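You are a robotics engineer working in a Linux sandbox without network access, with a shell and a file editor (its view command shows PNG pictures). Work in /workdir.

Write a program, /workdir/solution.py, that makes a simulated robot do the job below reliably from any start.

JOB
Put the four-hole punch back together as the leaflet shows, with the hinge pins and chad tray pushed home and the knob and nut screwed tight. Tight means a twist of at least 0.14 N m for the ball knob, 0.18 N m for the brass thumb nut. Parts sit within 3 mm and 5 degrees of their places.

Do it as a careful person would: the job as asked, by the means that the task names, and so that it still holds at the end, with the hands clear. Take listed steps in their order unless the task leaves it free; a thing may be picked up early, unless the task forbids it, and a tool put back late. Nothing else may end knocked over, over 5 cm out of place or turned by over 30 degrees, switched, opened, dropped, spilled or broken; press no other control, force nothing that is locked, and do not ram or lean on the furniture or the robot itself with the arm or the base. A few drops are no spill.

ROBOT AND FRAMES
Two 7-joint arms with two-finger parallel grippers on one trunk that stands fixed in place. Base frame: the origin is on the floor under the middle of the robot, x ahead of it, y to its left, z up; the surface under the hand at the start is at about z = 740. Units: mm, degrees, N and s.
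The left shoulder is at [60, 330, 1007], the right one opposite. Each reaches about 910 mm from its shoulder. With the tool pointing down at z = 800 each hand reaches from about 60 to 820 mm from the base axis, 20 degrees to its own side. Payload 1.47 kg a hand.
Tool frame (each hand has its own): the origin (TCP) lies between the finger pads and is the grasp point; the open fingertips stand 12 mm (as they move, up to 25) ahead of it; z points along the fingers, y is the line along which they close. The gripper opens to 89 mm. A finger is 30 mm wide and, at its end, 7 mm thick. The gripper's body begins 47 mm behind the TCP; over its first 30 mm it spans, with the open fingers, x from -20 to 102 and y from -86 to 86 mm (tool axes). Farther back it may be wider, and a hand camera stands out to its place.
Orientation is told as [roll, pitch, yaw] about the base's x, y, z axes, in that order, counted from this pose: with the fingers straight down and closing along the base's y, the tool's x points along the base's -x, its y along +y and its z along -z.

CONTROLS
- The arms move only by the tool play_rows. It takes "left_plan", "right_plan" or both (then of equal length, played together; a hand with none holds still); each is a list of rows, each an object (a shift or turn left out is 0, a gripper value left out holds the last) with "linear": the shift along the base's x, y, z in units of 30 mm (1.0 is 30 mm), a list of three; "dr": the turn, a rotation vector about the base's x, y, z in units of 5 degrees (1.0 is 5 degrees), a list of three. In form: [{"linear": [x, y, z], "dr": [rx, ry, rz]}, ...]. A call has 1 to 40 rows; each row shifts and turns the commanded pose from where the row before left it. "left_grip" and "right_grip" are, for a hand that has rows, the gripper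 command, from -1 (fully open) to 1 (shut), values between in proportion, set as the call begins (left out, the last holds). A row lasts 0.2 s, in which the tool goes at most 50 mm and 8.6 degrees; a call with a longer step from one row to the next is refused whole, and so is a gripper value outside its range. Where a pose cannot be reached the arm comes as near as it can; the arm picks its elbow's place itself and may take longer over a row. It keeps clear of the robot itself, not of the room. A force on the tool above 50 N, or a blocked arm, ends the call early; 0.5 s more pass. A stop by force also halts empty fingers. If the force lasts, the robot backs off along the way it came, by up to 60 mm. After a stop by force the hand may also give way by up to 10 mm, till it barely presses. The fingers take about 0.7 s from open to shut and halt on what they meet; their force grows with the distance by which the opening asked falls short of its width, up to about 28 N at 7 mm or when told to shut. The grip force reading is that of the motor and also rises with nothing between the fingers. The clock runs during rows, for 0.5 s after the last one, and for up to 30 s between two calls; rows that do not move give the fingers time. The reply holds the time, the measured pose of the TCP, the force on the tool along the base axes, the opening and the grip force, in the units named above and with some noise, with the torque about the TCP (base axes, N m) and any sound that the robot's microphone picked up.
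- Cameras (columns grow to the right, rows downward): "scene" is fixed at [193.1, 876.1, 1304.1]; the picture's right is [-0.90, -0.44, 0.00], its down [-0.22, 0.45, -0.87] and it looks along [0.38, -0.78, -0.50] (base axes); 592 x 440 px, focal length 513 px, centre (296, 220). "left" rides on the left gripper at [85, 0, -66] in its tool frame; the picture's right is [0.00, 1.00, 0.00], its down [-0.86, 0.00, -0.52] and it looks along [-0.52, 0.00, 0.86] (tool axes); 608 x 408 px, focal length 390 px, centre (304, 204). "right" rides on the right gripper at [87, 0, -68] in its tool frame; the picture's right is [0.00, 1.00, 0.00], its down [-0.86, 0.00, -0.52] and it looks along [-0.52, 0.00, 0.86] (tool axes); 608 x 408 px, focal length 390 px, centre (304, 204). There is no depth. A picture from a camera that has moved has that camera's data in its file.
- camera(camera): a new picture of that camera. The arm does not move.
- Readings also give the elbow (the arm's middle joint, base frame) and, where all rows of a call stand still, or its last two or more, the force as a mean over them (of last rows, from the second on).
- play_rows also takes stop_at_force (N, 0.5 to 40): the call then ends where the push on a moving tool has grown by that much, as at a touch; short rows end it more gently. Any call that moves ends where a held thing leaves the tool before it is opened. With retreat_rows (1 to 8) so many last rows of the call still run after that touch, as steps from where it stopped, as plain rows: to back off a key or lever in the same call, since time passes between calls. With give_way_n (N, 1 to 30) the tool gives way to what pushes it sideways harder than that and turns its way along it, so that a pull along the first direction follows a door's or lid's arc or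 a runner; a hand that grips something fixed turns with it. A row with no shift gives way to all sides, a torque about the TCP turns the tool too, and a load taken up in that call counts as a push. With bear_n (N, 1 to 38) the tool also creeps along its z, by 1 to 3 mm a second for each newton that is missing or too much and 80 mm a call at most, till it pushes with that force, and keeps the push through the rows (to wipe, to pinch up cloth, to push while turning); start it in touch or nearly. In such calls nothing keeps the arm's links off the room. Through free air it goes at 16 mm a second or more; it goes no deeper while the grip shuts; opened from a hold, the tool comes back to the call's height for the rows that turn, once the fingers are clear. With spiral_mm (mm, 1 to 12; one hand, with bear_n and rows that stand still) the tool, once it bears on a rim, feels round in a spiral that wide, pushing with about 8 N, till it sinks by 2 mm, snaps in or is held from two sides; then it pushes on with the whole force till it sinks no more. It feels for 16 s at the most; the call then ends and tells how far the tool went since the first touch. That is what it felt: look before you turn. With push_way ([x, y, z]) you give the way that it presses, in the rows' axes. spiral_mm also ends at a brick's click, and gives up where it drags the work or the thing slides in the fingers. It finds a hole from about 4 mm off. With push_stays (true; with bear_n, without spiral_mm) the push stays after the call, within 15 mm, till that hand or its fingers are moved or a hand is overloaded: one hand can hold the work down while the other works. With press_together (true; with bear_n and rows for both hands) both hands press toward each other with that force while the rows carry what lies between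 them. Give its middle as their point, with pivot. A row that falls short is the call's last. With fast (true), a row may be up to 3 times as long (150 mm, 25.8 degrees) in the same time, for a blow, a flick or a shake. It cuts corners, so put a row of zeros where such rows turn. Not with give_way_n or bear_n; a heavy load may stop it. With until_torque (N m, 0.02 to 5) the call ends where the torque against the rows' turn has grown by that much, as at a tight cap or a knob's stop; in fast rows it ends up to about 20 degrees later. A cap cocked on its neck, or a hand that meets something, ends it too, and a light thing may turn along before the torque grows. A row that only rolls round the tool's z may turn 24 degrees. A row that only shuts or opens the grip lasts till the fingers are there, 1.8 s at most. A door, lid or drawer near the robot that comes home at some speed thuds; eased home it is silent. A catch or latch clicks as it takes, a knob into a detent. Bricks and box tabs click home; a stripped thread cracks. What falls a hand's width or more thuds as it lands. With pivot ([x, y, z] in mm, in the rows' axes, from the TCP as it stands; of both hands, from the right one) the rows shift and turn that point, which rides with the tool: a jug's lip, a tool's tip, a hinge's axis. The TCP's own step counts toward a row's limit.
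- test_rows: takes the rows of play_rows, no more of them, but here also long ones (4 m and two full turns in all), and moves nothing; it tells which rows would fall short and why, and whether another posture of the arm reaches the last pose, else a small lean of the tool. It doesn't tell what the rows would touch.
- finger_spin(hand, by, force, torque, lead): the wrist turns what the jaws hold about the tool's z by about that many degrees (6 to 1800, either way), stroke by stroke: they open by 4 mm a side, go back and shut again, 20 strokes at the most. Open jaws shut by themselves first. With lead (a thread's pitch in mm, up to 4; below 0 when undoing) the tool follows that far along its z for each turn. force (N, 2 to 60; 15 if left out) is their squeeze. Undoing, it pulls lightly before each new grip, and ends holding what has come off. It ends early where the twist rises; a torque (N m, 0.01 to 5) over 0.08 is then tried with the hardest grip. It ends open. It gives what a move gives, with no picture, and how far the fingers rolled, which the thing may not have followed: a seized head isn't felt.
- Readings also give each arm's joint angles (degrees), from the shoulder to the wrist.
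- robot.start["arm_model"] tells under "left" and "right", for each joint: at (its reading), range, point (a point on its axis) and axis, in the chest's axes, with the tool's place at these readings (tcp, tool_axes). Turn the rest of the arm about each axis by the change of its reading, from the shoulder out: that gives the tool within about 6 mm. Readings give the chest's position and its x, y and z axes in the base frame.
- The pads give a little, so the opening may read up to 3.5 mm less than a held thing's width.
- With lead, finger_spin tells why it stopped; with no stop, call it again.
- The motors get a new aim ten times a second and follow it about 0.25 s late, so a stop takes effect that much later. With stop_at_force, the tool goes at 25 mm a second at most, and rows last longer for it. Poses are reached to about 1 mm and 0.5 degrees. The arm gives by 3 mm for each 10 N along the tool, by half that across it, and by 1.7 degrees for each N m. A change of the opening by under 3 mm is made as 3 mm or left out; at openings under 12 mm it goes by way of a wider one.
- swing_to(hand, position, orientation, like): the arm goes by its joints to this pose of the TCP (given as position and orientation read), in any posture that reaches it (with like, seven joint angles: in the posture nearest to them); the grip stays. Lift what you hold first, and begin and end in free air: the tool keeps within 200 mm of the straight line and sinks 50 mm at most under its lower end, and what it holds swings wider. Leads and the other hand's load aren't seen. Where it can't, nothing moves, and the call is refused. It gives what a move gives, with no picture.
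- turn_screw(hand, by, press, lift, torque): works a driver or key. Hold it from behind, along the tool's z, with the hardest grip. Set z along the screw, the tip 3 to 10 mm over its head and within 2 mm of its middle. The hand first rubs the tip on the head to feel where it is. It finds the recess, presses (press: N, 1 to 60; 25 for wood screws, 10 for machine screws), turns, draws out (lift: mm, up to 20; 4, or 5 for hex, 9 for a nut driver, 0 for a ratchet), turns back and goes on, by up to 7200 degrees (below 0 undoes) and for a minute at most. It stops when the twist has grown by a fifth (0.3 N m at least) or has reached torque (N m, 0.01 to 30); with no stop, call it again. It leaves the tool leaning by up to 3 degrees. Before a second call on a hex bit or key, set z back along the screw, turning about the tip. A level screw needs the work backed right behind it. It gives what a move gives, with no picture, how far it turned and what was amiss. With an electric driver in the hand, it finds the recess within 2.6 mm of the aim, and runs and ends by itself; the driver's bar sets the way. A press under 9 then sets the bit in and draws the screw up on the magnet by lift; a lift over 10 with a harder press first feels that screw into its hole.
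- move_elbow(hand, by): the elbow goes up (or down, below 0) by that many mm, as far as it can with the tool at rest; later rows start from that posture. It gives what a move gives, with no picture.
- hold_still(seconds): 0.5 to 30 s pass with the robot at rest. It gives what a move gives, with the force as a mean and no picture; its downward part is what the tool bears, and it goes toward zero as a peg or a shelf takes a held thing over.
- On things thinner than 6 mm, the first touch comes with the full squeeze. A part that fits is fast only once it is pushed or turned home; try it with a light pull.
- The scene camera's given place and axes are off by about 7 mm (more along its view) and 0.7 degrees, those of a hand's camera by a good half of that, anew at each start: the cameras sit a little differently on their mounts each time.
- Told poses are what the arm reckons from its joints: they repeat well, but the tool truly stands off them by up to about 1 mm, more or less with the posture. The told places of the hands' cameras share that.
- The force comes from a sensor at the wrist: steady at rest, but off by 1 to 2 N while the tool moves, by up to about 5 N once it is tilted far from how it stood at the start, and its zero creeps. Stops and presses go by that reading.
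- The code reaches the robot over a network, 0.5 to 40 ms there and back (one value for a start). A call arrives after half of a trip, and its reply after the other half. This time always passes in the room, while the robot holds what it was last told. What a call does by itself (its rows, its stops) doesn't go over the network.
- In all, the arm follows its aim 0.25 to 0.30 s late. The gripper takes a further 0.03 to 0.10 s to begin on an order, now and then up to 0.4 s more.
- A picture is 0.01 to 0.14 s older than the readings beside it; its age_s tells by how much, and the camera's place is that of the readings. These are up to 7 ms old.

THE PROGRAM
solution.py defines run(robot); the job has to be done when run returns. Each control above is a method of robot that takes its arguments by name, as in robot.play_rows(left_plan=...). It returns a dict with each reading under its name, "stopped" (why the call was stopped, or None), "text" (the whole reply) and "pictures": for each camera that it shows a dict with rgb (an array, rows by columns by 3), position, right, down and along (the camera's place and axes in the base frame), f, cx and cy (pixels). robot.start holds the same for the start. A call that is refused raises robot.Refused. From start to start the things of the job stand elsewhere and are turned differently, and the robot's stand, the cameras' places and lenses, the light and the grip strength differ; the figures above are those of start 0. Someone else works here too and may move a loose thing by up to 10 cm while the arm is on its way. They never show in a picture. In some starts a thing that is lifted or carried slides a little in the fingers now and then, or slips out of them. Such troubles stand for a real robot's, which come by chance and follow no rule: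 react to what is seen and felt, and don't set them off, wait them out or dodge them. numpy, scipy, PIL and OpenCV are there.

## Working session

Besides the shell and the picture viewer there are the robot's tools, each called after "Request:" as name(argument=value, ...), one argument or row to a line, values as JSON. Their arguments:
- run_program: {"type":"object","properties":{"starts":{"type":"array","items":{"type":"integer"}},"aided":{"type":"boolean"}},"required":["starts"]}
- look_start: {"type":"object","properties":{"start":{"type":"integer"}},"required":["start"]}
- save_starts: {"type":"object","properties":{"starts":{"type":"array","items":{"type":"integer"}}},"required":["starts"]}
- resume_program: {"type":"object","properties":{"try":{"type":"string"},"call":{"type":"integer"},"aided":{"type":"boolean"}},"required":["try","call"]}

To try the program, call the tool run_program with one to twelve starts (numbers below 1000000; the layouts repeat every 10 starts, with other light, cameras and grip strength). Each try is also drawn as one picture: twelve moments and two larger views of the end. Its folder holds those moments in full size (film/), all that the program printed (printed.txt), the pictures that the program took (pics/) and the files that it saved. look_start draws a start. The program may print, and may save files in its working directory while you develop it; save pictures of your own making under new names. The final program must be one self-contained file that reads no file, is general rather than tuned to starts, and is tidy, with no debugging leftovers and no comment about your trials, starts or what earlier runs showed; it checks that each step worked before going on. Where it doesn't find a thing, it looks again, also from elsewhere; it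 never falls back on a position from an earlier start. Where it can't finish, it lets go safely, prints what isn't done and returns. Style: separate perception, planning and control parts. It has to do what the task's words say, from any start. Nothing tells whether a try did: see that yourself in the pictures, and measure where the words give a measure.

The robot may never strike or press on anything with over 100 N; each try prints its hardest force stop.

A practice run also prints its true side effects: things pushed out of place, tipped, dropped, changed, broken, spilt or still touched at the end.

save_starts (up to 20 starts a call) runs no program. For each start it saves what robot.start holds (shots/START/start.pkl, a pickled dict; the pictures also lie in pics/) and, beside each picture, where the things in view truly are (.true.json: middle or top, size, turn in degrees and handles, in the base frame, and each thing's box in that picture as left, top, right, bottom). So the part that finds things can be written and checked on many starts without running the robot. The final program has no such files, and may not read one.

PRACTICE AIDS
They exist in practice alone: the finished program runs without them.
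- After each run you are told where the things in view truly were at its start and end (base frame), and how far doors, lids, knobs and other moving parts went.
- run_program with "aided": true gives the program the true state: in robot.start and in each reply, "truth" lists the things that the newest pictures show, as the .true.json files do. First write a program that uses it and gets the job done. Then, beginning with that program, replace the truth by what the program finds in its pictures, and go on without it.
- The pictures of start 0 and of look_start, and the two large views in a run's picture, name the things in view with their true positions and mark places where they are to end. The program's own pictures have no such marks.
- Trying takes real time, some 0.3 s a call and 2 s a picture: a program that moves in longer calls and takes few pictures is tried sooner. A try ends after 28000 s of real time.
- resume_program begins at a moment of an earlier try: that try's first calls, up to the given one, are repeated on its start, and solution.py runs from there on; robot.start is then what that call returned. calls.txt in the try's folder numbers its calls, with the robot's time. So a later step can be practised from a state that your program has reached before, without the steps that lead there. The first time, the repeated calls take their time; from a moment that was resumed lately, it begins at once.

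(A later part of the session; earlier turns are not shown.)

Request:
run_program(
  starts=[120,125,126,127,128,129],
)

```text
start 120: the program ran to its end; ended at 1117 s after 464 calls; force stops 0; side effects: none; picture: runs/035_start120/film.png
truly, at the start (base frame, mm): punch bed middle [619.0, 12.0, 793.0], turned -91.0 degrees; punch head middle [495.0, -112.0, 754.0], turned -136.0 degrees; return spring middle [655.0, 514.0, 752.0], turned 33.0 degrees; punch pin middle [854.0, 255.0, 765.0], turned -107.0 degrees; punch head middle [538.0, -408.0, 754.0], turned 96.0 degrees; return spring middle [612.0, 383.0, 752.0], turned 24.0 degrees; punch pin middle [760.0, 410.0, 765.0], turned 25.0 degrees; punch head middle [572.0, -241.0, 754.0], turned -97.0 degrees; return spring middle [427.0, 99.0, 752.0], turned -95.0 degrees; punch pin middle [611.0, 327.0, 765.0], turned 36.0 degrees; punch head middle [684.0, -309.0, 754.0], turned 123.0 degrees; return spring middle [714.0, 364.0, 752.0], turned 38.0 degrees; punch pin middle [705.0, 485.0, 765.0], turned 6.0 degrees; punch lever plate middle [456.0, 292.0, 752.0], turned -91.0 degrees; hinge pin middle [419.0, 51.0, 749.0], turned -37.0 degrees; hinge pin middle [359.0, -25.0, 749.0], turned -8.0 degrees
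truly, at the end (base frame, mm): punch bed middle [619.0, 12.0, 793.0], turned -91.0 degrees; punch head middle [631.0, 52.0, 780.0], turned -91.0 degrees; return spring middle [655.0, 514.0, 752.0], turned 33.0 degrees; punch pin middle [854.0, 255.0, 765.0], turned -107.0 degrees; punch head middle [537.0, -297.0, 753.0], turned -91.0 degrees; return spring middle [612.0, 383.0, 752.0], turned 24.0 degrees; punch pin middle [760.0, 410.0, 765.0], turned 25.0 degrees; punch head middle [629.0, -28.0, 780.0], turned -91.0 degrees; return spring middle [427.0, 99.0, 752.0], turned -95.0 degrees; punch pin middle [611.0, 327.0, 765.0], turned 36.0 degrees; punch head middle [628.0, -108.0, 780.0], turned -91.0 degrees; return spring middle [714.0, 364.0, 752.0], turned 38.0 degrees; punch pin middle [705.0, 485.0, 765.0], turned 6.0 degrees; punch lever plate middle [456.0, 292.0, 752.0], turned -91.0 degrees; hinge pin middle [419.0, 51.0, 749.0], turned -37.0 degrees; hinge pin middle [359.0, -25.0, 749.0], turned -8.0 degrees
Trouble: the right arm stopped in row 23 (right hand): the held thing left the tool; the commanded pose is now the measured one.
 at call 103
Trouble: the punch head does not lie as it did.
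 at call 165
Trouble: the punch head does not lie as it did.
 at call 179
left ['punch head 4']
e} is to be seen")
<run_path>.Lost: no loose punch head is to be seen

start 125: the program ran to its end; ended at 1266 s after 721 calls; force stops 0; side effects: none; picture: runs/035_start125/film.png
truly, at the start (base frame, mm): punch bed middle [520.0, 134.0, 795.0], turned -91.0 degrees; punch head middle [599.0, -111.0, 755.0], turned 97.0 degrees; return spring middle [641.0, 484.0, 753.0], turned -10.0 degrees; punch pin middle [449.0, 578.0, 766.0], turned -62.0 degrees; punch head middle [487.0, -105.0, 755.0], turned 9.0 degrees; return spring middle [662.0, 399.0, 753.0], turned 122.0 degrees; punch pin middle [441.0, 452.0, 766.0], turned -54.0 degrees; punch head middle [593.0, -281.0, 755.0], turned 13.0 degrees; return spring middle [483.0, 596.0, 753.0], turned -59.0 degrees; punch pin middle [504.0, 638.0, 766.0], turned -5.0 degrees; punch head middle [607.0, -186.0, 755.0], turned -36.0 degrees; return spring middle [228.0, 267.0, 753.0], turned -37.0 degrees; punch pin middle [599.0, 504.0, 766.0], turned -160.0 degrees; punch lever plate middle [345.0, 407.0, 754.0], turned -85.0 degrees; hinge pin middle [329.0, 79.0, 750.0], turned -20.0 degrees; hinge pin middle [273.0, 118.0, 750.0], turned 11.0 degrees
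truly, at the end (base frame, mm): punch bed middle [520.0, 134.0, 795.0], turned -91.0 degrees; punch head middle [531.0, 174.0, 781.0], turned -90.0 degrees; punch pin middle [514.0, 174.0, 797.0], turned -107.0 degrees; punch head middle [532.0, 254.0, 781.0], turned -90.0 degrees; punch pin middle [515.0, 254.0, 797.0], turned -85.0 degrees; punch head middle [528.0, 14.0, 781.0], turned -90.0 degrees; return spring middle [514.0, 173.0, 800.0], turned -106.0 degrees; punch head middle [530.0, 94.0, 781.0], turned -91.0 degrees; return spring middle [515.0, 254.0, 800.0], turned -18.0 degrees; punch lever plate middle [497.0, 135.0, 832.0], turned -91.0 degrees; hinge pin middle [558.0, 283.0, 835.0], turned -173.0 degrees; paper stop middle [492.0, 296.0, 775.0], turned 89.0 degrees; chad tray middle [483.0, 135.0, 758.0], turned -91.0 degrees; ball knob middle [447.0, 136.0, 844.0], turned -106.0 degrees; brass thumb nut middle [491.0, 295.0, 790.0], turned 3.0 degrees; pin block middle [530.0, 447.0, 755.0], turned -87.0 degrees
left []

start 126: the program ran to its end; ended at 1306 s after 773 calls; force stops 0; side effects: none; picture: runs/035_start126/film.png
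truly, at the start (base frame, mm): punch bed middle [549.0, 173.0, 786.0], turned -86.0 degrees; punch head middle [443.0, 56.0, 747.0], turned -109.0 degrees; return spring middle [524.0, 587.0, 745.0], turned -92.0 degrees; punch pin middle [440.0, 259.0, 758.0], turned 108.0 degrees; punch head middle [531.0, -136.0, 747.0], turned 109.0 degrees; return spring middle [637.0, 428.0, 745.0], turned 22.0 degrees; punch pin middle [485.0, 411.0, 758.0], turned 75.0 degrees; punch head middle [582.0, -205.0, 747.0], turned 91.0 degrees; return spring middle [469.0, 489.0, 745.0], turned 112.0 degrees; punch pin middle [562.0, 596.0, 758.0], turned -3.0 degrees; punch head middle [753.0, -115.0, 747.0], turned 19.0 degrees; return spring middle [428.0, 118.0, 745.0], turned -160.0 degrees; punch pin middle [387.0, 144.0, 758.0], turned -63.0 degrees; punch lever plate middle [358.0, 422.0, 745.0], turned -85.0 degrees; hinge pin middle [324.0, 219.0, 741.0], turned -26.0 degrees; hinge pin middle [336.0, 94.0, 741.0], turned -3.0 degrees
truly, at the end (base frame, mm): punch bed middle [549.0, 173.0, 786.0], turned -86.0 degrees; punch head middle [550.0, 293.0, 773.0], turned -85.0 degrees; return spring middle [545.0, 132.0, 791.0], turned -147.0 degrees; punch pin middle [539.0, 212.0, 788.0], turned 113.0 degrees; punch head middle [556.0, 213.0, 773.0], turned -85.0 degrees; return spring middle [551.0, 52.0, 791.0], turned 0.0 degrees; punch head middle [562.0, 134.0, 773.0], turned -85.0 degrees; return spring middle [539.0, 211.0, 791.0], turned 74.0 degrees; punch pin middle [551.0, 52.0, 788.0], turned -58.0 degrees; punch head middle [568.0, 54.0, 773.0], turned -85.0 degrees; return spring middle [533.0, 292.0, 791.0], turned -140.0 degrees; punch pin middle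 [533.0, 292.0, 788.0], turned -29.0 degrees; punch lever plate middle [526.0, 171.0, 823.0], turned -86.0 degrees; hinge pin middle [573.0, 324.0, 827.0], turned 14.0 degrees; paper stop middle [506.0, 331.0, 767.0], turned 95.0 degrees; chad tray middle [512.0, 170.0, 750.0], turned -86.0 degrees
Trouble: the left arm stopped in row 17 (left hand): the held thing left the tool; the commanded pose is now the measured one.
 at call 195
Trouble: the left arm stopped in row 11 (left hand): the held thing left the tool; the commanded pose is now the measured one.
 at call 680
Trouble: the right arm stopped in row 8 (right hand): the held thing left the tool; the commanded pose is now the measured one.
 at call 704
left []

start 127: the program ran to its end; ended at 1295 s after 731 calls; force stops 0; side effects: none; picture: runs/035_start127/film.png
truly, at the start (base frame, mm): punch bed middle [551.0, -154.0, 783.0], turned -91.0 degrees; punch head middle [260.0, -312.0, 744.0], turned -176.0 degrees; return spring middle [619.0, 276.0, 742.0], turned -102.0 degrees; punch pin middle [520.0, 202.0, 755.0], turned 61.0 degrees; punch head middle [535.0, -599.0, 744.0], turned -29.0 degrees; return spring middle [720.0, 73.0, 742.0], turned -48.0 degrees; punch pin middle [431.0, -115.0, 755.0], turned -128.0 degrees; punch head middle [572.0, -412.0, 744.0], turned -92.0 degrees; return spring middle [639.0, 77.0, 742.0], turned 162.0 degrees; punch pin middle [463.0, -48.0, 755.0], turned -109.0 degrees; punch head middle [455.0, -482.0, 744.0], turned 69.0 degrees; return spring middle [700.0, 214.0, 742.0], turned 79.0 degrees; punch pin middle [537.0, 342.0, 755.0], turned 58.0 degrees; punch lever plate middle [350.0, 102.0, 742.0], turned -91.0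 degrees; hinge pin middle [355.0, -196.0, 739.0], turned -15.0 degrees; hinge pin middle [277.0, -145.0, 739.0], turned 6.0 degrees
truly, at the end (base frame, mm): punch bed middle [551.0, -154.0, 783.0], turned -91.0 degrees; punch head middle [564.0, -34.0, 770.0], turned -91.0 degrees; return spring middle [547.0, -34.0, 788.0], turned -134.0 degrees; punch pin middle [547.0, -34.0, 785.0], turned 44.0 degrees; punch head middle [559.0, -275.0, 770.0], turned -90.0 degrees; return spring middle [542.0, -275.0, 788.0], turned 10.0 degrees; punch pin middle [542.0, -274.0, 785.0], turned -159.0 degrees; punch head middle [562.0, -115.0, 770.0], turned -91.0 degrees; return spring middle [545.0, -114.0, 788.0], turned -109.0 degrees; punch head middle [561.0, -195.0, 770.0], turned -90.0 degrees; punch pin middle [546.0, -114.0, 785.0], turned 26.0 degrees; punch lever plate middle [528.0, -153.0, 820.0], turned -91.0 degrees; hinge pin middle [584.0, -304.0, 824.0], turned -176.0 degrees; hinge pin middle [590.0, -6.0, 824.0], turned -172.0 degrees; paper stop middle [523.0, 7.0, 764.0], turned -92.0 degrees; chad tray middle [515.0, -154.0, 747.0], turned -91.0 degrees
left []

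start 128: the program ran to its end; ended at 1557 s after 845 calls; force stops 0; side effects: none; picture: runs/035_start128/film.png
truly, at the start (base frame, mm): punch bed middle [603.0, 36.0, 801.0], turned -87.0 degrees; punch head middle [606.0, -294.0, 762.0], turned 57.0 degrees; return spring middle [382.0, 449.0, 760.0], turned -177.0 degrees; punch pin middle [608.0, 521.0, 773.0], turned -24.0 degrees; punch head middle [729.0, -274.0, 762.0], turned 116.0 degrees; return spring middle [563.0, 289.0, 760.0], turned 114.0 degrees; punch pin middle [685.0, 272.0, 754.0], turned -170.0 degrees; punch head middle [486.0, -261.0, 762.0], turned 63.0 degrees; return spring middle [693.0, 358.0, 760.0], turned 102.0 degrees; punch pin middle [609.0, 446.0, 773.0], turned -51.0 degrees; punch head middle [515.0, -373.0, 762.0], turned -71.0 degrees; return spring middle [548.0, 356.0, 760.0], turned -126.0 degrees; punch pin middle [535.0, 520.0, 773.0], turned -20.0 degrees; punch lever plate middle [397.0, 261.0, 760.0], turned -109.0 degrees; hinge pin middle [401.0, 23.0, 757.0], turned 32.0 degrees; hinge pin middle [469.0, -164.0, 757.0], turned 40.0 degrees
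truly, at the end (base frame, mm): punch bed middle [603.0, 36.0, 801.0], turned -87.0 degrees; punch head middle [612.0, 77.0, 788.0], turned -87.0 degrees; return spring middle [591.0, 155.0, 806.0], turned 154.0 degrees; punch pin middle [591.0, 156.0, 803.0], turned 134.0 degrees; punch head middle [608.0, 157.0, 788.0], turned -87.0 degrees; punch head middle [615.0, -4.0, 788.0], turned -86.0 degrees; return spring middle [595.0, 76.0, 806.0], turned -154.0 degrees; punch pin middle [595.0, 76.0, 803.0], turned -78.0 degrees; punch lever plate middle [580.0, 35.0, 838.0], turned -87.0 degrees; hinge pin middle [632.0, 187.0, 842.0], turned 11.0 degrees; paper stop middle [565.0, 195.0, 782.0], turned -88.0 degrees; chad tray middle [566.0, 35.0, 765.0], turned -87.0 degrees; ball knob middle [530.0, 33.0, 851.0], turned 18.0 degrees; brass thumb nut middle [565.0, 195.0, 796.0], turned 79.0 degrees; desk speaker middle [617.0, 639.0, 812.0], turned -88.0 degrees; pin block middle [621.0, 332.0, 762.0], turned -88.0 degrees
Trouble: the right arm stopped in row 3 (right hand): the held thing left the tool; the commanded pose is now the measured one.
 at call 132
Trouble: the right arm stopped in row 1 (right hand): the held thing left the tool; the commanded pose is now the measured one.
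 at call 134
Trouble: no hand can bring the punch pin there.
 at call 371
Trouble: the left arm stopped in row 18 (left hand): the held thing left the tool; the commanded pose is now the measured one.
 at call 660
left []

start 129: the program ran to its end; ended at 1127 s after 508 calls; force stops 0; side effects: none; picture: runs/035_start129/film.png
truly, at the start (base frame, mm): punch bed middle [590.0, -96.0, 787.0], turned -95.0 degrees; punch head middle [543.0, -326.0, 747.0], turned 4.0 degrees; return spring middle [493.0, 354.0, 745.0], turned -103.0 degrees; punch pin middle [722.0, 220.0, 758.0], turned -146.0 degrees; punch head middle [529.0, -440.0, 747.0], turned 130.0 degrees; return spring middle [515.0, -17.0, 745.0], turned -82.0 degrees; punch pin middle [794.0, 268.0, 758.0], turned -101.0 degrees; punch head middle [498.0, -516.0, 747.0], turned 31.0 degrees; return spring middle [717.0, 396.0, 745.0], turned -82.0 degrees; punch pin middle [714.0, 154.0, 758.0], turned -140.0 degrees; punch head middle [661.0, -438.0, 747.0], turned 162.0 degrees; return spring middle [534.0, 118.0, 745.0], turned 68.0 degrees; punch pin middle [725.0, 362.0, 758.0], turned -174.0 degrees; punch lever plate middle [440.0, 176.0, 746.0], turned -95.0 degrees; hinge pin middle [364.0, -1.0, 742.0], turned -34.0 degrees; hinge pin middle [469.0, -18.0, 742.0], turned 14.0 degrees
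truly, at the end (base frame, mm): punch bed middle [590.0, -96.0, 787.0], turned -95.0 degrees; punch head middle [605.0, -57.0, 773.0], turned -95.0 degrees; return spring middle [493.0, 354.0, 745.0], turned -103.0 degrees; punch pin middle [722.0, 220.0, 758.0], turned -146.0 degrees; punch head middle [597.0, -137.0, 773.0], turned -95.0 degrees; return spring middle [515.0, -17.0, 745.0], turned -82.0 degrees; punch pin middle [794.0, 268.0, 758.0], turned -101.0 degrees; punch head middle [460.0, -541.0, 746.0], turned 9.0 degrees; return spring middle [717.0, 396.0, 745.0], turned -82.0 degrees; punch pin middle [714.0, 154.0, 758.0], turned -140.0 degrees; punch head middle [590.0, -216.0, 773.0], turned -95.0 degrees; return spring middle [534.0, 118.0, 745.0], turned 68.0 degrees; punch pin middle [725.0, 362.0, 758.0], turned -174.0 degrees; punch lever plate middle [440.0, 176.0, 746.0], turned -95.0 degrees; hinge pin middle [364.0, -1.0, 742.0], turned -34.0 degrees; hinge pin middle [469.0, -18.0, 742.0], turned 14.0 degrees
Trouble: the right arm stopped in row 7 (right hand): the held thing left the tool; the commanded pose is now the measured one.
 at call 107
Trouble: the punch head does not lie as it did.
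 at call 152
left ['punch head 4']
e} is to be seen")
<run_path>.Lost: no loose punch head is to be seen
```

```bash
cd /workdir/dev; wc -l src/*; ls /workdir/runs | tail -8
```

```text
   204 src/00_geometry.py
   266 src/10_models.py
   338 src/20_vision.py
   538 src/25_scene.py
    90 src/30_reach.py
   403 src/35_plan.py
   201 src/40_arm.py
   526 src/50_job.py
    13 src/60_run.py
  2579 total
034_start122
034_start123
035_start120
035_start125
035_start126
035_start127
035_start128
035_start129
```

```bash
cd /workdir/dev; cat src/25_scene*
```

```text
# ======================================================================================
# Perception: the things on the table
# ======================================================================================

class Thing:
    """A part or an obstacle. A loose one has a rest, a fitted one the name of its seat."""

    def __init__(self, kind, pose, rest=None):
        self.kind, self.shape, self.pose, self.rest = kind, kind.shape, pose, rest
        self.seat = None
        self.score = 0.0

    @property
    def centre(self):
        return carry(self.pose, self.shape.centre)

    @property
    def spot(self):
        """The level frame on the table under the middle of a loose thing's footprint."""
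        return self.pose @ inverse(self.rest.pose)

    @property
    def usual(self):
        return self.rest in self.kind.rests[:1]

    @property
    def evidence(self):
        """By how much its edges show better than they do by chance. A pin's are faint."""
        return self.score - (0.22 if self.kind is PIN else 0.35)

    def lookalikes(self):
        """The other poses, each with its rest, that give much the same footprint."""
        return [(self.spot @ frame(yaw=yaw) @ rest.pose, rest) for rest in self.kind.rests
                for yaw in ((0,) if rest.round else (0, 180))
                if abs(rest.size - self.rest.size) < 2 and (yaw or rest is not self.rest)
                and self.kind not in (SPRING, STOP)]

    def take_nearest_rest(self):
        """Gives a tilted thing the rest that it is nearest to."""
        self.pose, self.rest = max(itertools.product(self.pose @ self.kind.twins, self.kind.rests),
                                   key=lambda pair: pair[0][2, :3] @ pair[1].pose[2, :3])

    def gap_to(self, other, limit):
        return gap_between(self.shape, self.pose, other.shape, other.pose, limit)

    def shown(self, view):
        """The share of it that lies in the view."""
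        return view.shows(view.project(carry(self.pose, self.shape.points[::7]))).mean()


def obstacle(shape, pose):
    return Thing(Kind("obstacle", shape, []), pose)


class Chart:
    """Views laid over one another on level planes, less what known things cover."""

    def __init__(self, views, table, centre, half_size):
        self.views, self.table = views, table
        self.corner, self.extent = centre[:2] - half_size, 2 * np.ones(2) * half_size
        self.unexplained = [view.clear.astype(np.float32) for view in views]

    def explain(self, thing):
        for view, mask in zip(self.views, self.unexplained):
            mask *= 1 - cv2.dilate(view.cover(thing.shape.solids, thing.pose), disc(3))

    def covers(self, thing):
        """Whether the thing lies within the chart, and two views show it well."""
        inside = np.abs((thing.centre[:2] - self.corner) / self.extent - 0.5).max() < 0.42
        shares = [thing.shown(view) for view in self.views]
        return inside and sum(share > (0.5 if thing.kind.large else 0.9) for share in shares) > 1

    def layer(self, colour, level, cell, quorum=1):
        """For each cell, the share of the views that show the colour, and whether any sees it."""
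        size = (self.extent / cell).astype(int)
        total = np.zeros((size[1], size[0], 2), np.float32)
        for view, mask in zip(self.views, self.unexplained):
            pixels = np.float32(view.middle + [[0, 0], [90, 0], [90, 90], [0, 90]])
            cells = (view.on_level(pixels, self.table + level)[:, :2] - self.corner) / cell
            total += cv2.warpPerspective(cv2.merge([view.colours[colour] * mask, mask]),
                                         cv2.getPerspectiveTransform(pixels, np.float32(cells)),
                                         tuple(size))
        return total[..., 0] / np.maximum(total[..., 1], quorum), total[..., 1] > 0.9

    def candidates(self, kind, least):
        """(score, thing) wherever the footprint of one of the kind's rests fits."""
        cell, step, strictness = (4.0, 5, 4) if kind.large else (1.5, 15, 1)
        facing = kind in (BED, STAND)  # their fronts are toward the robot
        for rest in kind.rests:
            shown = self.layer(kind.shape.colour, rest.level, cell)[0] ** strictness
            x, y, width, height = cv2.boundingRect(np.uint8(shown > least))
            if not width:
                continue
            yaws = np.arange(-90, 90, step) if facing else rest.yaws(step)
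            scores = np.array([cv2.filter2D(shown[y:y + height, x:x + width], -1,
                                            stencil(rest, yaw, cell),
                                            borderType=cv2.BORDER_CONSTANT) for yaw in yaws])
            best = scores.max(0)
            for j, i in np.argwhere((best > least) & (best == cv2.dilate(best, disc(6)))):
                spot = frame(*self.corner + cell * np.array([x + i, y + j]), self.table,
                             yaw=yaws[scores[:, j, i].argmax()])
                yield best[j, i], Thing(kind, spot @ rest.pose, rest)
                if not rest.round and not facing:
                    yield best[j, i], Thing(kind, spot @ frame(yaw=180) @ rest.pose, rest)

    def odd_spots(self, levels, rise=0, cell=2.0):
        """(density, point) where the views agree on unexplained edges at one of the levels."""
        layers = [self.layer("odd", level, cell, quorum=2)[0] ** 3 for level in levels]
        layers = np.array([cv2.GaussianBlur(layer, (0, 0), 8 / cell) for layer in layers])
        best = layers.max(0)
        return [(best[j, i], np.r_[self.corner + cell * np.array([i, j]),
                                   self.table + levels[layers[:, j, i].argmax()] + rise])
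                for j, i in np.argwhere((best > 0.01) & (best == cv2.dilate(best, disc(6))))]

    def agreement(self, thing):
        """The shares of its footprint, and of a band around the thing, that show its colour."""
        top = shifted(thing.spot, thing.rest.level * UP)
        shown, area = np.zeros(2), np.ones(2)
        for view, mask in zip(self.views, self.unexplained):
            if thing.shown(view):
                gap = cv2.distanceTransform(1 - view.cover(thing.shape.solids, thing.pose),
                                            cv2.DIST_L2, 3) / view.scale(thing.centre)
                for k, where in enumerate((view.cover(thing.rest.patches, top) > 0,
                                           (gap > 3) & (gap < 7))):
                    shown[k] += view.colours[thing.shape.colour][where] @ mask[where]
                    area[k] += mask[where].sum()
        return shown / area

    def suggests(self, thing):
        fill, spill = self.agreement(thing)
        return fill > 0.45 and fill - spill > 0.4

    def misses(self, thing):
        """Whether the views show the thing's spot, but not the thing."""
        top = carry(thing.spot, [thing.rest.level * UP])
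        if not thing.kind.large and not any(sample(mask, view.project(top))[0] > 0.9 for
                                            view, mask in zip(self.views, self.unexplained)):
            return False
        fill, spill = self.agreement(thing)
        return fill - spill < (0.72 if thing.kind.large else 0.3)


@lru_cache(maxsize=None)
def stencil(rest, yaw, cell):
    """A kernel that gives the mean inside a footprint less the mean around it."""
    half = int(max(np.linalg.norm(p.corners, axis=1).max() for p in rest.patches) / cell) + 5
    inside = np.zeros((8 * half + 4, 8 * half + 4), np.uint8)
    for patch in rest.patches:
        corners = (carry(frame(yaw=yaw), patch.corners)[:, :2] / cell + half) * 4 + 1.5
        cv2.fillConvexPoly(inside, cv2.convexHull(corners.round().astype(np.int32)), 1)
    gap = cv2.distanceTransform(1 - inside, cv2.DIST_L2, 3)
    around = (gap > 4) & (gap < 14)
    kernel = inside / inside.sum() - around / around.sum()
    return np.float32(kernel.reshape(2 * half + 1, 4, -1, 4).sum((1, 3)))


def mark_oddities(view, things, colour):
    """Wipes the things' edges from the view, and marks where other edges and the colour show."""
    tinted = view.colours[colour].copy()
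    for thing in things:
        _, pixels, normals = visible_edges(thing.shape, thing.pose, view)
        along = normals[:, ::-1] * [1, -1] * 2 * view.scale(thing.centre)
        strokes = np.stack([pixels - along, pixels + along], 1).round().astype(np.int32)
        cv2.polylines(view.wiped, list(strokes), False, 1, 3)
        if thing.kind is BED:
            view.wiped |= view.cover([RULER], thing.pose)
        if thing.shape.colour in (colour, "any") or {thing.shape.colour, colour} <= DRAB:
            tinted *= 1 - cv2.dilate(view.cover(thing.shape.solids, thing.pose), disc(3))
    view.edge_maps.clear()
    edges = np.uint8(np.linalg.norm(view.directions("channels"), axis=2) > 0.7) & view.clear
    edges &= 1 - cv2.dilate(view.wiped, disc(3))
    view.colours["odd"] = (cv2.dilate(edges, disc(3)) + tinted * (1 - view.wiped)) / 2


def spot_bed(views, table):
    """The rough pose of the bed, or None."""
    found = list(Chart(views, table, np.array([550, 0]), np.array([350, 700])).candidates(BED, 0.3))
    return max(found, key=first)[1].pose if found else None


class Scene:
    """What is known of the table and of the things on it."""

    def __init__(self, bed):
        self.bed, self.table = bed, bed.pose[2, 3]
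        self.things = [bed]
        self.table_outline, self.fences = None, []
        self.mirages = []  # where a part seemed to be in the present step, but was not got
        self.wall = bed.pose @ frame(STAND_DEPTH)  # a cautious guess, till the table is mapped

    def loose(self, kind):
        return [thing for thing in self.things if thing.kind is kind and thing.rest]

    def surplus(self, kind):
        """How many more things of the kind are known than there are."""
        known, needed = ([each.kind for each in group] for group in (self.things, leaflet()))
        return known.count(kind) - max(needed.count(kind), 1)

    def missing(self, kinds=SMALL_KINDS):
        return [kind for kind in kinds if self.surplus(kind) < 0]

    def near(self, thing, margin=80):
        return [other for other in self.things if other is not thing
                and np.linalg.norm(other.centre - thing.centre)
                < other.shape.radius + thing.shape.radius + margin]

    def move_bed(self, pose):
        change = pose @ inverse(self.bed.pose)
        for thing in self.things:
            if thing.seat or thing is self.bed:
                thing.pose = change @ thing.pose

    def follow_bed(self, views):
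        """Finds the bed anew, if the views show it better somewhere else."""
        self.bed.score = edge_score(BED.shape, self.bed.pose, views, self.near(self.bed))
        doubted = self.bed.evidence < 0.05 and max(map(self.bed.shown, views), default=0) > 0.5
        rough = spot_bed(views, self.table) if doubted else None
        if rough is not None:
            pose = fit(BED.shape, rough, views, (5, 5, 0, 0, 0, 8), reaches=COARSE_TO_FINE)
            score = edge_score(BED.shape, pose, views)
            if score > max(self.bed.score + 0.1, 0.35):
                self.move_bed(pose)
                self.bed.score = score

    def fitted(self, seat_name):
        """The part in that seat, or None."""
        return next((thing for thing in self.things if thing.seat == seat_name), None)

    def pose_of(self, seat):
        return (self.fitted(seat.base) if seat.base else self.bed).pose @ seat.place

    def put_in(self, thing, seat, left_out=0):
        thing.pose = shifted(self.pose_of(seat), -left_out * self.bed.pose[:3, :3] @ seat.way)
        thing.seat, thing.rest = seat.name, None
        self.things.append(thing)

    def settle(self, thing, views, radius=4):
        """Fits a thing that rests on the table to the views that show it best, and scores it."""
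        views = [view for view in views if thing.shown(view) > (0.12 if thing.kind.large else 0.6)]
        views.sort(key=lambda view: -thing.shown(view) * view.scale(thing.centre))
        views, others = views[:8 if thing.kind.large else 4], self.near(thing)
        spread = (5, 5, 0, 0, 0, 0 if thing.rest.round else 8)
        if views and thing.kind.large:
            pose = fit(thing.shape, thing.pose, views, spread, others, reaches=COARSE_TO_FINE)
            slides = np.vstack([np.outer(np.arange(-90, 90), pose[:3, k]) for k in (0, 1)])
            pose = search(thing.shape, [pose], views, slides, others)[1]
            thing.pose = fit(thing.shape, pose, views, spread, others)
        elif views:
            poses = [thing.spot @ frame(yaw=turn) @ thing.rest.pose
                     for turn in ((0,) if thing.rest.round else range(-12, 13, 4))]
            pose = search(thing.shape, poses, views, grid(radius, 0.8), others)[1]
            thing.pose = fit(thing.shape, pose, views, spread, others, reaches=(3, 2, 1.5))
        thing.score = edge_score(thing.shape, thing.pose, views, others)

    def fit_board(self, stand, views):
        """Finds where the leaflet's board stands on its stand, and settles the two together."""
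        poses = [stand.pose @ frame(yaw=yaw) for yaw in np.arange(-4, 4.1, 0.5)]
        pose = search(BOARD, poses, views, grid(30, 1), ())[1]
        pose = fit(BOARD, pose, views, (3, 3, 0, 0, 0, 2))
        for _ in range(2):
            stand.shape = stand_shape(inverse(stand.pose) @ pose)
            self.settle(stand, views)

    def standoff(self, thing):
        """The gap to the nearest other thing; below zero if they overlap. The tray is hollow."""
        return min([5] + [max(thing.gap_to(other, 5), 0 if other.kind is TRAY else -5)
                          for other in self.near(thing)])

    def has_room(self, thing):
        """Whether a small part can be where it seems to be."""
        refuted = sum(np.linalg.norm(thing.centre - point) < 15 for point in self.mirages)
        return refuted < 2 and self.standoff(thing) > -3

    def dismiss(self, thing):
        """Forgets a part that could not be taken, and takes note of the place."""
        self.things.remove(thing)
        self.mirages.append(thing.centre)

    def merit(self, chart, thing):
        """Settles the thing, and tells how well the views bear it out; 0 if they don't."""
        self.settle(thing, chart.views)
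        if thing.kind is STAND:
            self.fit_board(thing, chart.views)
        fill, spill = chart.agreement(thing)
        plausible = thing.evidence > 0 and fill > 0.45 and (thing.kind.large or (
            (thing.usual or thing.score > 0.31) and spill < 0.06 + thing.score ** 3
            and max(map(thing.shown, chart.views)) > 0.9 and self.has_room(thing)))
        return plausible * (thing.score + 0.5 * fill - spill + 0.02 * thing.usual)

    def admit(self, chart, rivals):
        """Takes in the best of several readings of one patch, if the views bear it out."""
        merits = [self.merit(chart, thing) for thing in rivals]
        if max(merits, default=0) > 0:
            self.things.append(rivals[np.argmax(merits)])
            chart.explain(self.things[-1])

    def chart_of(self, thing, views):
        """A chart in which all but the thing is explained."""
        chart = Chart(views, self.table, thing.centre, 0)
        for other in self.near(thing):
            chart.explain(other)
        return chart

    def confirms(self, thing, view):
        """Fits a loose thing to a close view; tells if it is there, and lies as was thought."""
        def reading(bonus):
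            return (support(thing.shape, thing.pose, view, self.near(thing)) + bonus,
                    thing.score, thing.pose, thing.rest)

        self.settle(thing, [view], radius=8)
        if thing.evidence < (0.15 if self.chart_of(thing, [view]).misses(thing) else -0.04):
            self.dismiss(thing)
            return False
        best = thought = reading(6)
        for thing.pose, thing.rest in thing.lookalikes():
            self.settle(thing, [view])
            best = max(best, reading(0), key=first)
        _, thing.score, thing.pose, thing.rest = best
        return best is thought

    def fit_load(self, load, held, pinch, view):
        """The pose of a held part in the tool's frame. From then on the view leaves it out."""
        shape, load.pose = load.shape, view.tool @ held
        others = self.near(load) + [obstacle(fingers(round(view.opening) + 2), view.tool)]
        clear, view.clear = view.clear, np.ones_like(view.clear)
        pads = view.tool @ pinch
        pose = fit(shape, load.pose, [view], (0.1, 0.3, 0.6, 0.1, 0.2, 0.1), others, pads)
        slides, options = np.outer(np.arange(-12, 5, 0.6), UP), []
        for pitch in range(-60, 61, 3):
            swung = pads @ frame(pitch=pitch) @ inverse(pads) @ pose
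            score, slid = search(shape, [swung], [view], slides, others)
            doubt = (0.1 + max(abs(pitch) - 20, 0) / 300) * (2 if load.kind is SPRING else 1)
            options.append((score - doubt, doubt, slid))
        _, doubt, slid = max(options, key=first)
        slid = fit(shape, slid, [view], (0.3, 0.3, 1, 0.1, 2, 0.1), others, pads, (3, 2, 1.5))
        gain = edge_score(shape, slid, [view], others) - edge_score(shape, pose, [view], others)
        load.pose = slid if gain > doubt else pose
        load.score = edge_score(shape, load.pose, [view], others)
        view.clear = clear * (1 - cv2.dilate(view.cover(shape.solids, load.pose), disc(4)))
        return inverse(view.tool) @ load.pose

    def refit(self, seat, views):
        """Fits the bed, and the part that carries the seat, to close views of the seat."""
        self.move_bed(fit(BED.shape, self.bed.pose, views, (1, 1, 1, 0, 0, 0.2),
                          self.near(self.bed), frame(*self.pose_of(seat)[:3, 3])))
        self.bed.score = edge_score(BED.shape, self.bed.pose, views[-1:], self.near(self.bed))
        if seat.base:
            base = self.fitted(seat.base)
            pivot, play = PLAY[base.kind]
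            base.pose = fit(base.shape, base.pose, views, play, self.near(base), base.pose @ pivot)

    def shortfall(self, seat, views):
        """How far the views show the seat's part to stand out, and how clearly they show it."""
        part, way = self.fitted(seat.name), self.bed.pose[:3, :3] @ seat.way
        across = grid(1.2, 0.8, tuple(np.flatnonzero(seat.way == 0))) @ self.bed.pose[:3, :3].T
        shifts = np.vstack([across - out * way for out in np.arange(-1, seat.depth + 3, 0.5)])
        home = self.pose_of(seat)
        score, pose = search(part.shape, [home], views, shifts, self.near(part))
        return (home - pose)[:3, 3] @ way, score

    def shows_fitted(self, seat, view, proud, least):
        """Whether the view shows the part in its seat, standing out by about so much at most.

        A punch pin is grey on grey, so it is known by the top of its spring being hidden.
        """
        if seat.kind is not PIN:
            out, score = self.shortfall(seat, [view])
            return out < proud + 3.1 and score > least
        spring = self.fitted(seat.name.replace(PIN.name, SPRING.name))
        coils = cv2.erode(view.cover(spring.shape.solids, spring.pose), disc(2)) & view.clear
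        cap = view.cover(PIN.shape.solids[1:], self.pose_of(seat))
        hidden, bare = (view.colours["yellow"][coils & part > 0] for part in (cap, 1 - cap))
        return min(hidden.size, bare.size) > 20 and bare.mean() - hidden.mean() > 0.4

    def update(self, views, centre, half_size):
        """Forgets what the views show to be gone, and takes in what is new round the centre."""
        chart = Chart(views, self.table, centre, half_size)
        doubted = [thing for thing in self.things if thing.rest and thing.kind not in (BED, STAND)
                   and chart.covers(thing)]
        self.things = [thing for thing in self.things if thing not in doubted]
        for thing in self.things:
            chart.explain(thing)
        for thing in sorted(doubted, key=lambda thing: -thing.shape.radius):
            self.settle(thing, views, radius=8)
            if not chart.misses(thing):
                self.admit(chart, [thing])
        first_time = self.table_outline is None
        if first_time:
            self.outline_table(Chart(views, self.table, centre, half_size + 150))
        for kind in self.missing(LARGE_KINDS):
            self.admit(chart, [thing for _, thing in self.candidates(chart, [kind], 0.35)[-8:]])
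            if kind.grips and not first_time:
                self.look_for_perched(kind, views, centre, half_size + 40)
        if first_time:
            self.fence_off(Chart(views, self.table, centre, half_size + 150))
        self.admit_small(chart, SMALL_KINDS, 0.5)
        self.admit_small(chart, self.missing(), 0.35)
        for thing in sorted(self.things, key=lambda thing: thing.score + 0.15 * thing.usual):
            if thing.rest and self.surplus(thing.kind) > 0:
                self.things.remove(thing)

    def candidates(self, chart, kinds, least):
        """(score, thing) for what may lie on the table, by its colour; the likeliest last."""
        return sorted(((score, thing) for kind in kinds
                       for score, thing in chart.candidates(kind, least)
                       if self.in_the_open(thing.spot[None, :3, 3], 6)), key=first)

    def admit_small(self, chart, kinds, least):
        found = self.candidates(chart, kinds, least)
        while found:
            best, leader = found[-1]
            group = [c for c in found if distance(c[1].spot, leader.spot) < 22]
            found = [c for c in found if c not in group]
            self.admit(chart, [thing for score, thing in group
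                               if score > best - 0.2 and chart.suggests(thing)])

    def look_for_perched(self, kind, views, centre, half_size):
        """Looks if a large part has come down aslant on other things, rather than flat."""
        flat, found = self.loose(kind), []
        self.things = [thing for thing in self.things if thing not in flat]
        for rise in (10, 45, 80):
            chart = Chart(views, self.table + rise, centre, half_size)
            for stand in self.loose(STAND):
                chart.explain(stand)
            for _, thing in sorted(chart.candidates(kind, 0.15), key=first)[-4:]:
                self.fit_freely(thing, views, (32, 24, 20, *COARSE_TO_FINE))
                self.fit_freely(thing, views, (5, 4, 3, 2))
                found.append(thing)
        best = max(found, key=lambda thing: thing.score, default=None)
        least = max([0.1] + [thing.evidence + 0.04 for thing in flat])
        self.things += [best] if best and best.evidence > least else flat

    def fit_freely(self, thing, views, reaches):
        thing.pose = fit(thing.shape, thing.pose, views, (10, 10, 10, 8, 8, 8), reaches=reaches)
        thing.score = edge_score(thing.shape, thing.pose, views, self.near(thing, 30))

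    def odd_chart(self, kind, views, centre, half_size):
        """A chart of what known things don't account for, and might be a part of that kind."""
        chart = Chart(views, self.table, centre, half_size)
        for thing in self.things:
            if thing.kind not in DECKS and not thing.seat:
                chart.explain(thing)
        for view in views:
            mark_oddities(view, self.things, kind.shape.colour)
        return chart

    def leads(self, spots, least):
        """The points of those odd spots that lie over the table, the likeliest first."""
        return [point for density, point in sorted(spots, key=first, reverse=True)
                if density > least and self.in_the_open(point[None], 6)]

    def look_for_lying(self, kind, chart):
        """Looks for a small part by its edges, flat on the table or on a deck."""
        spots, guesses = chart.odd_spots([8], -8), []
        for deck in self.things:
            if deck.kind in DECKS:
                level = deck.pose[2, 3] + DECKS[deck.kind] - self.table
                spots += [(density, point) for density, point in chart.odd_spots([level + 8], -8)
                          if deck.shape.gap(carry(inverse(deck.pose), [point]), 6) < 6]
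        for point, rest in itertools.product(self.leads(spots, 0.02)[:10], kind.rests):
            poses = [frame(*point, yaw=yaw) @ rest.pose
                     for yaw in range(0, 1 if rest.round else 360, 12)]
            others = self.near(Thing(kind, poses[0]), 30)
            pose = search(kind.shape, poses, chart.views, grid(18, 1.1), others)[1]
            guesses.append(Thing(kind, pose, rest))
            self.settle(guesses[-1], chart.views)
        return self.admit_best(guesses, chart)

    def look_for_leaning(self, kind, chart, point):
        """Looks for a small part by its edges, turned any way, close to a point."""
        shifts, guesses = grid(16, 2.4, (0, 1, 2)), []
        poses = [frame(*point, *angles) @ frame(*-kind.shape.corners.mean(0))
                 for angles in Rotation.random(700, 0).as_euler("xyz", degrees=True)]
        rough = [search(kind.shape, [pose], chart.views, shifts, ()) for pose in poses]
        for _, pose in sorted(rough, key=first)[-25:]:
            guesses.append(Thing(kind, pose))
            self.fit_freely(guesses[-1], chart.views, (5, 5, 4, 3, 2, 1.5))
            guesses[-1].take_nearest_rest()
        return self.admit_best(guesses, chart)

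    def admit_best(self, guesses, chart):
        """Takes in the clearest guess that is in sight and touches something; tells if it did."""
        for thing in sorted(guesses, key=lambda thing: -thing.score):
            height = carry(thing.pose, thing.shape.corners)[:, 2].min() - self.table
            if (thing.evidence > 0.09 and -3 < min(height, self.standoff(thing)) < 4
                    and self.has_room(thing) and chart.covers(thing)
                    and not self.belongs_to_other(thing, chart.views)):
                self.things.append(thing)
                return True
        return False

    def belongs_to_other(self, thing, views):
        """Whether its colour goes on beyond it, though no known thing is near."""
        return self.standoff(thing) >= 5 and self.chart_of(thing, views).agreement(thing)[1] > 0.16

    def outline_table(self, chart, cell=4.0):
        shown, seen = chart.layer("any", 0, cell)
        bare = cv2.morphologyEx(np.uint8(seen & (shown < 0.8)), cv2.MORPH_OPEN, disc(4))
        self.table_outline = np.float32(cv2.convexHull(cv2.findNonZero(bare)) * cell + chart.corner)

    def fence_off(self, chart, cell=4.0):
        """Takes note of the wall behind the table, and of bulky things on it that aren't known."""
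        for thing in self.things:
            chart.explain(thing)
        taken = np.uint8(chart.layer("any", 0, cell)[0] > 0.8)
        hull = np.int32((self.table_outline - chart.corner) / cell + 0.5)
        taken &= cv2.fillConvexPoly(np.zeros_like(taken), hull, 1)
        bulky = cv2.morphologyEx(taken, cv2.MORPH_OPEN, disc(5))
        bulky = cv2.dilate(bulky, disc(3)) & taken
        for contour in cv2.findContours(bulky, cv2.RETR_EXTERNAL, cv2.CHAIN_APPROX_SIMPLE)[0]:
            if cv2.contourArea(contour) > 50:
                corners = cv2.convexHull(contour)[:, 0] * cell + chart.corner
                fence = Solid([(x, y, z) for x, y in corners for z in (0, FENCE_HEIGHT)])
                self.fences.append(obstacle(Shape([fence], step=8), frame(z=self.table)))
        self.things += self.fences
        stands = self.loose(STAND)
        front = stands[0].pose if stands else self.bed.pose
        depth = ((self.table_outline[:, 0] - front[:2, 3]) @ front[:2, 0]).max()
        self.wall = front @ frame(min(depth, STAND_DEPTH + 5) if stands else depth - 40)

    def screens(self, point, eye):
        """From how many of four places round the eye the leaflet's stand hides the point."""
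        return sum(stand.shape.hides(carry(inverse(stand.pose), [point]), place, 0)[0]
                   for stand in self.loose(STAND)
                   for place in carry(inverse(stand.pose), eye) + circle(70, sides=4))

    def wall_gap(self, shape, pose):
        """How far the shape stays from the wall that rises behind the table."""
        return -carry(inverse(self.wall) @ pose, shape.corners)[:, 0].max()

    def in_the_open(self, points, margin):
        """Whether the points lie that far from the table's edge and from the fences."""
        return (all(cv2.pointPolygonTest(self.table_outline, (x, y), True) > margin
                    for x, y in points[:, :2])
                and all(fence.shape.gap(points * [1, 1, 0], margin) >= margin
                        for fence in self.fences))
```

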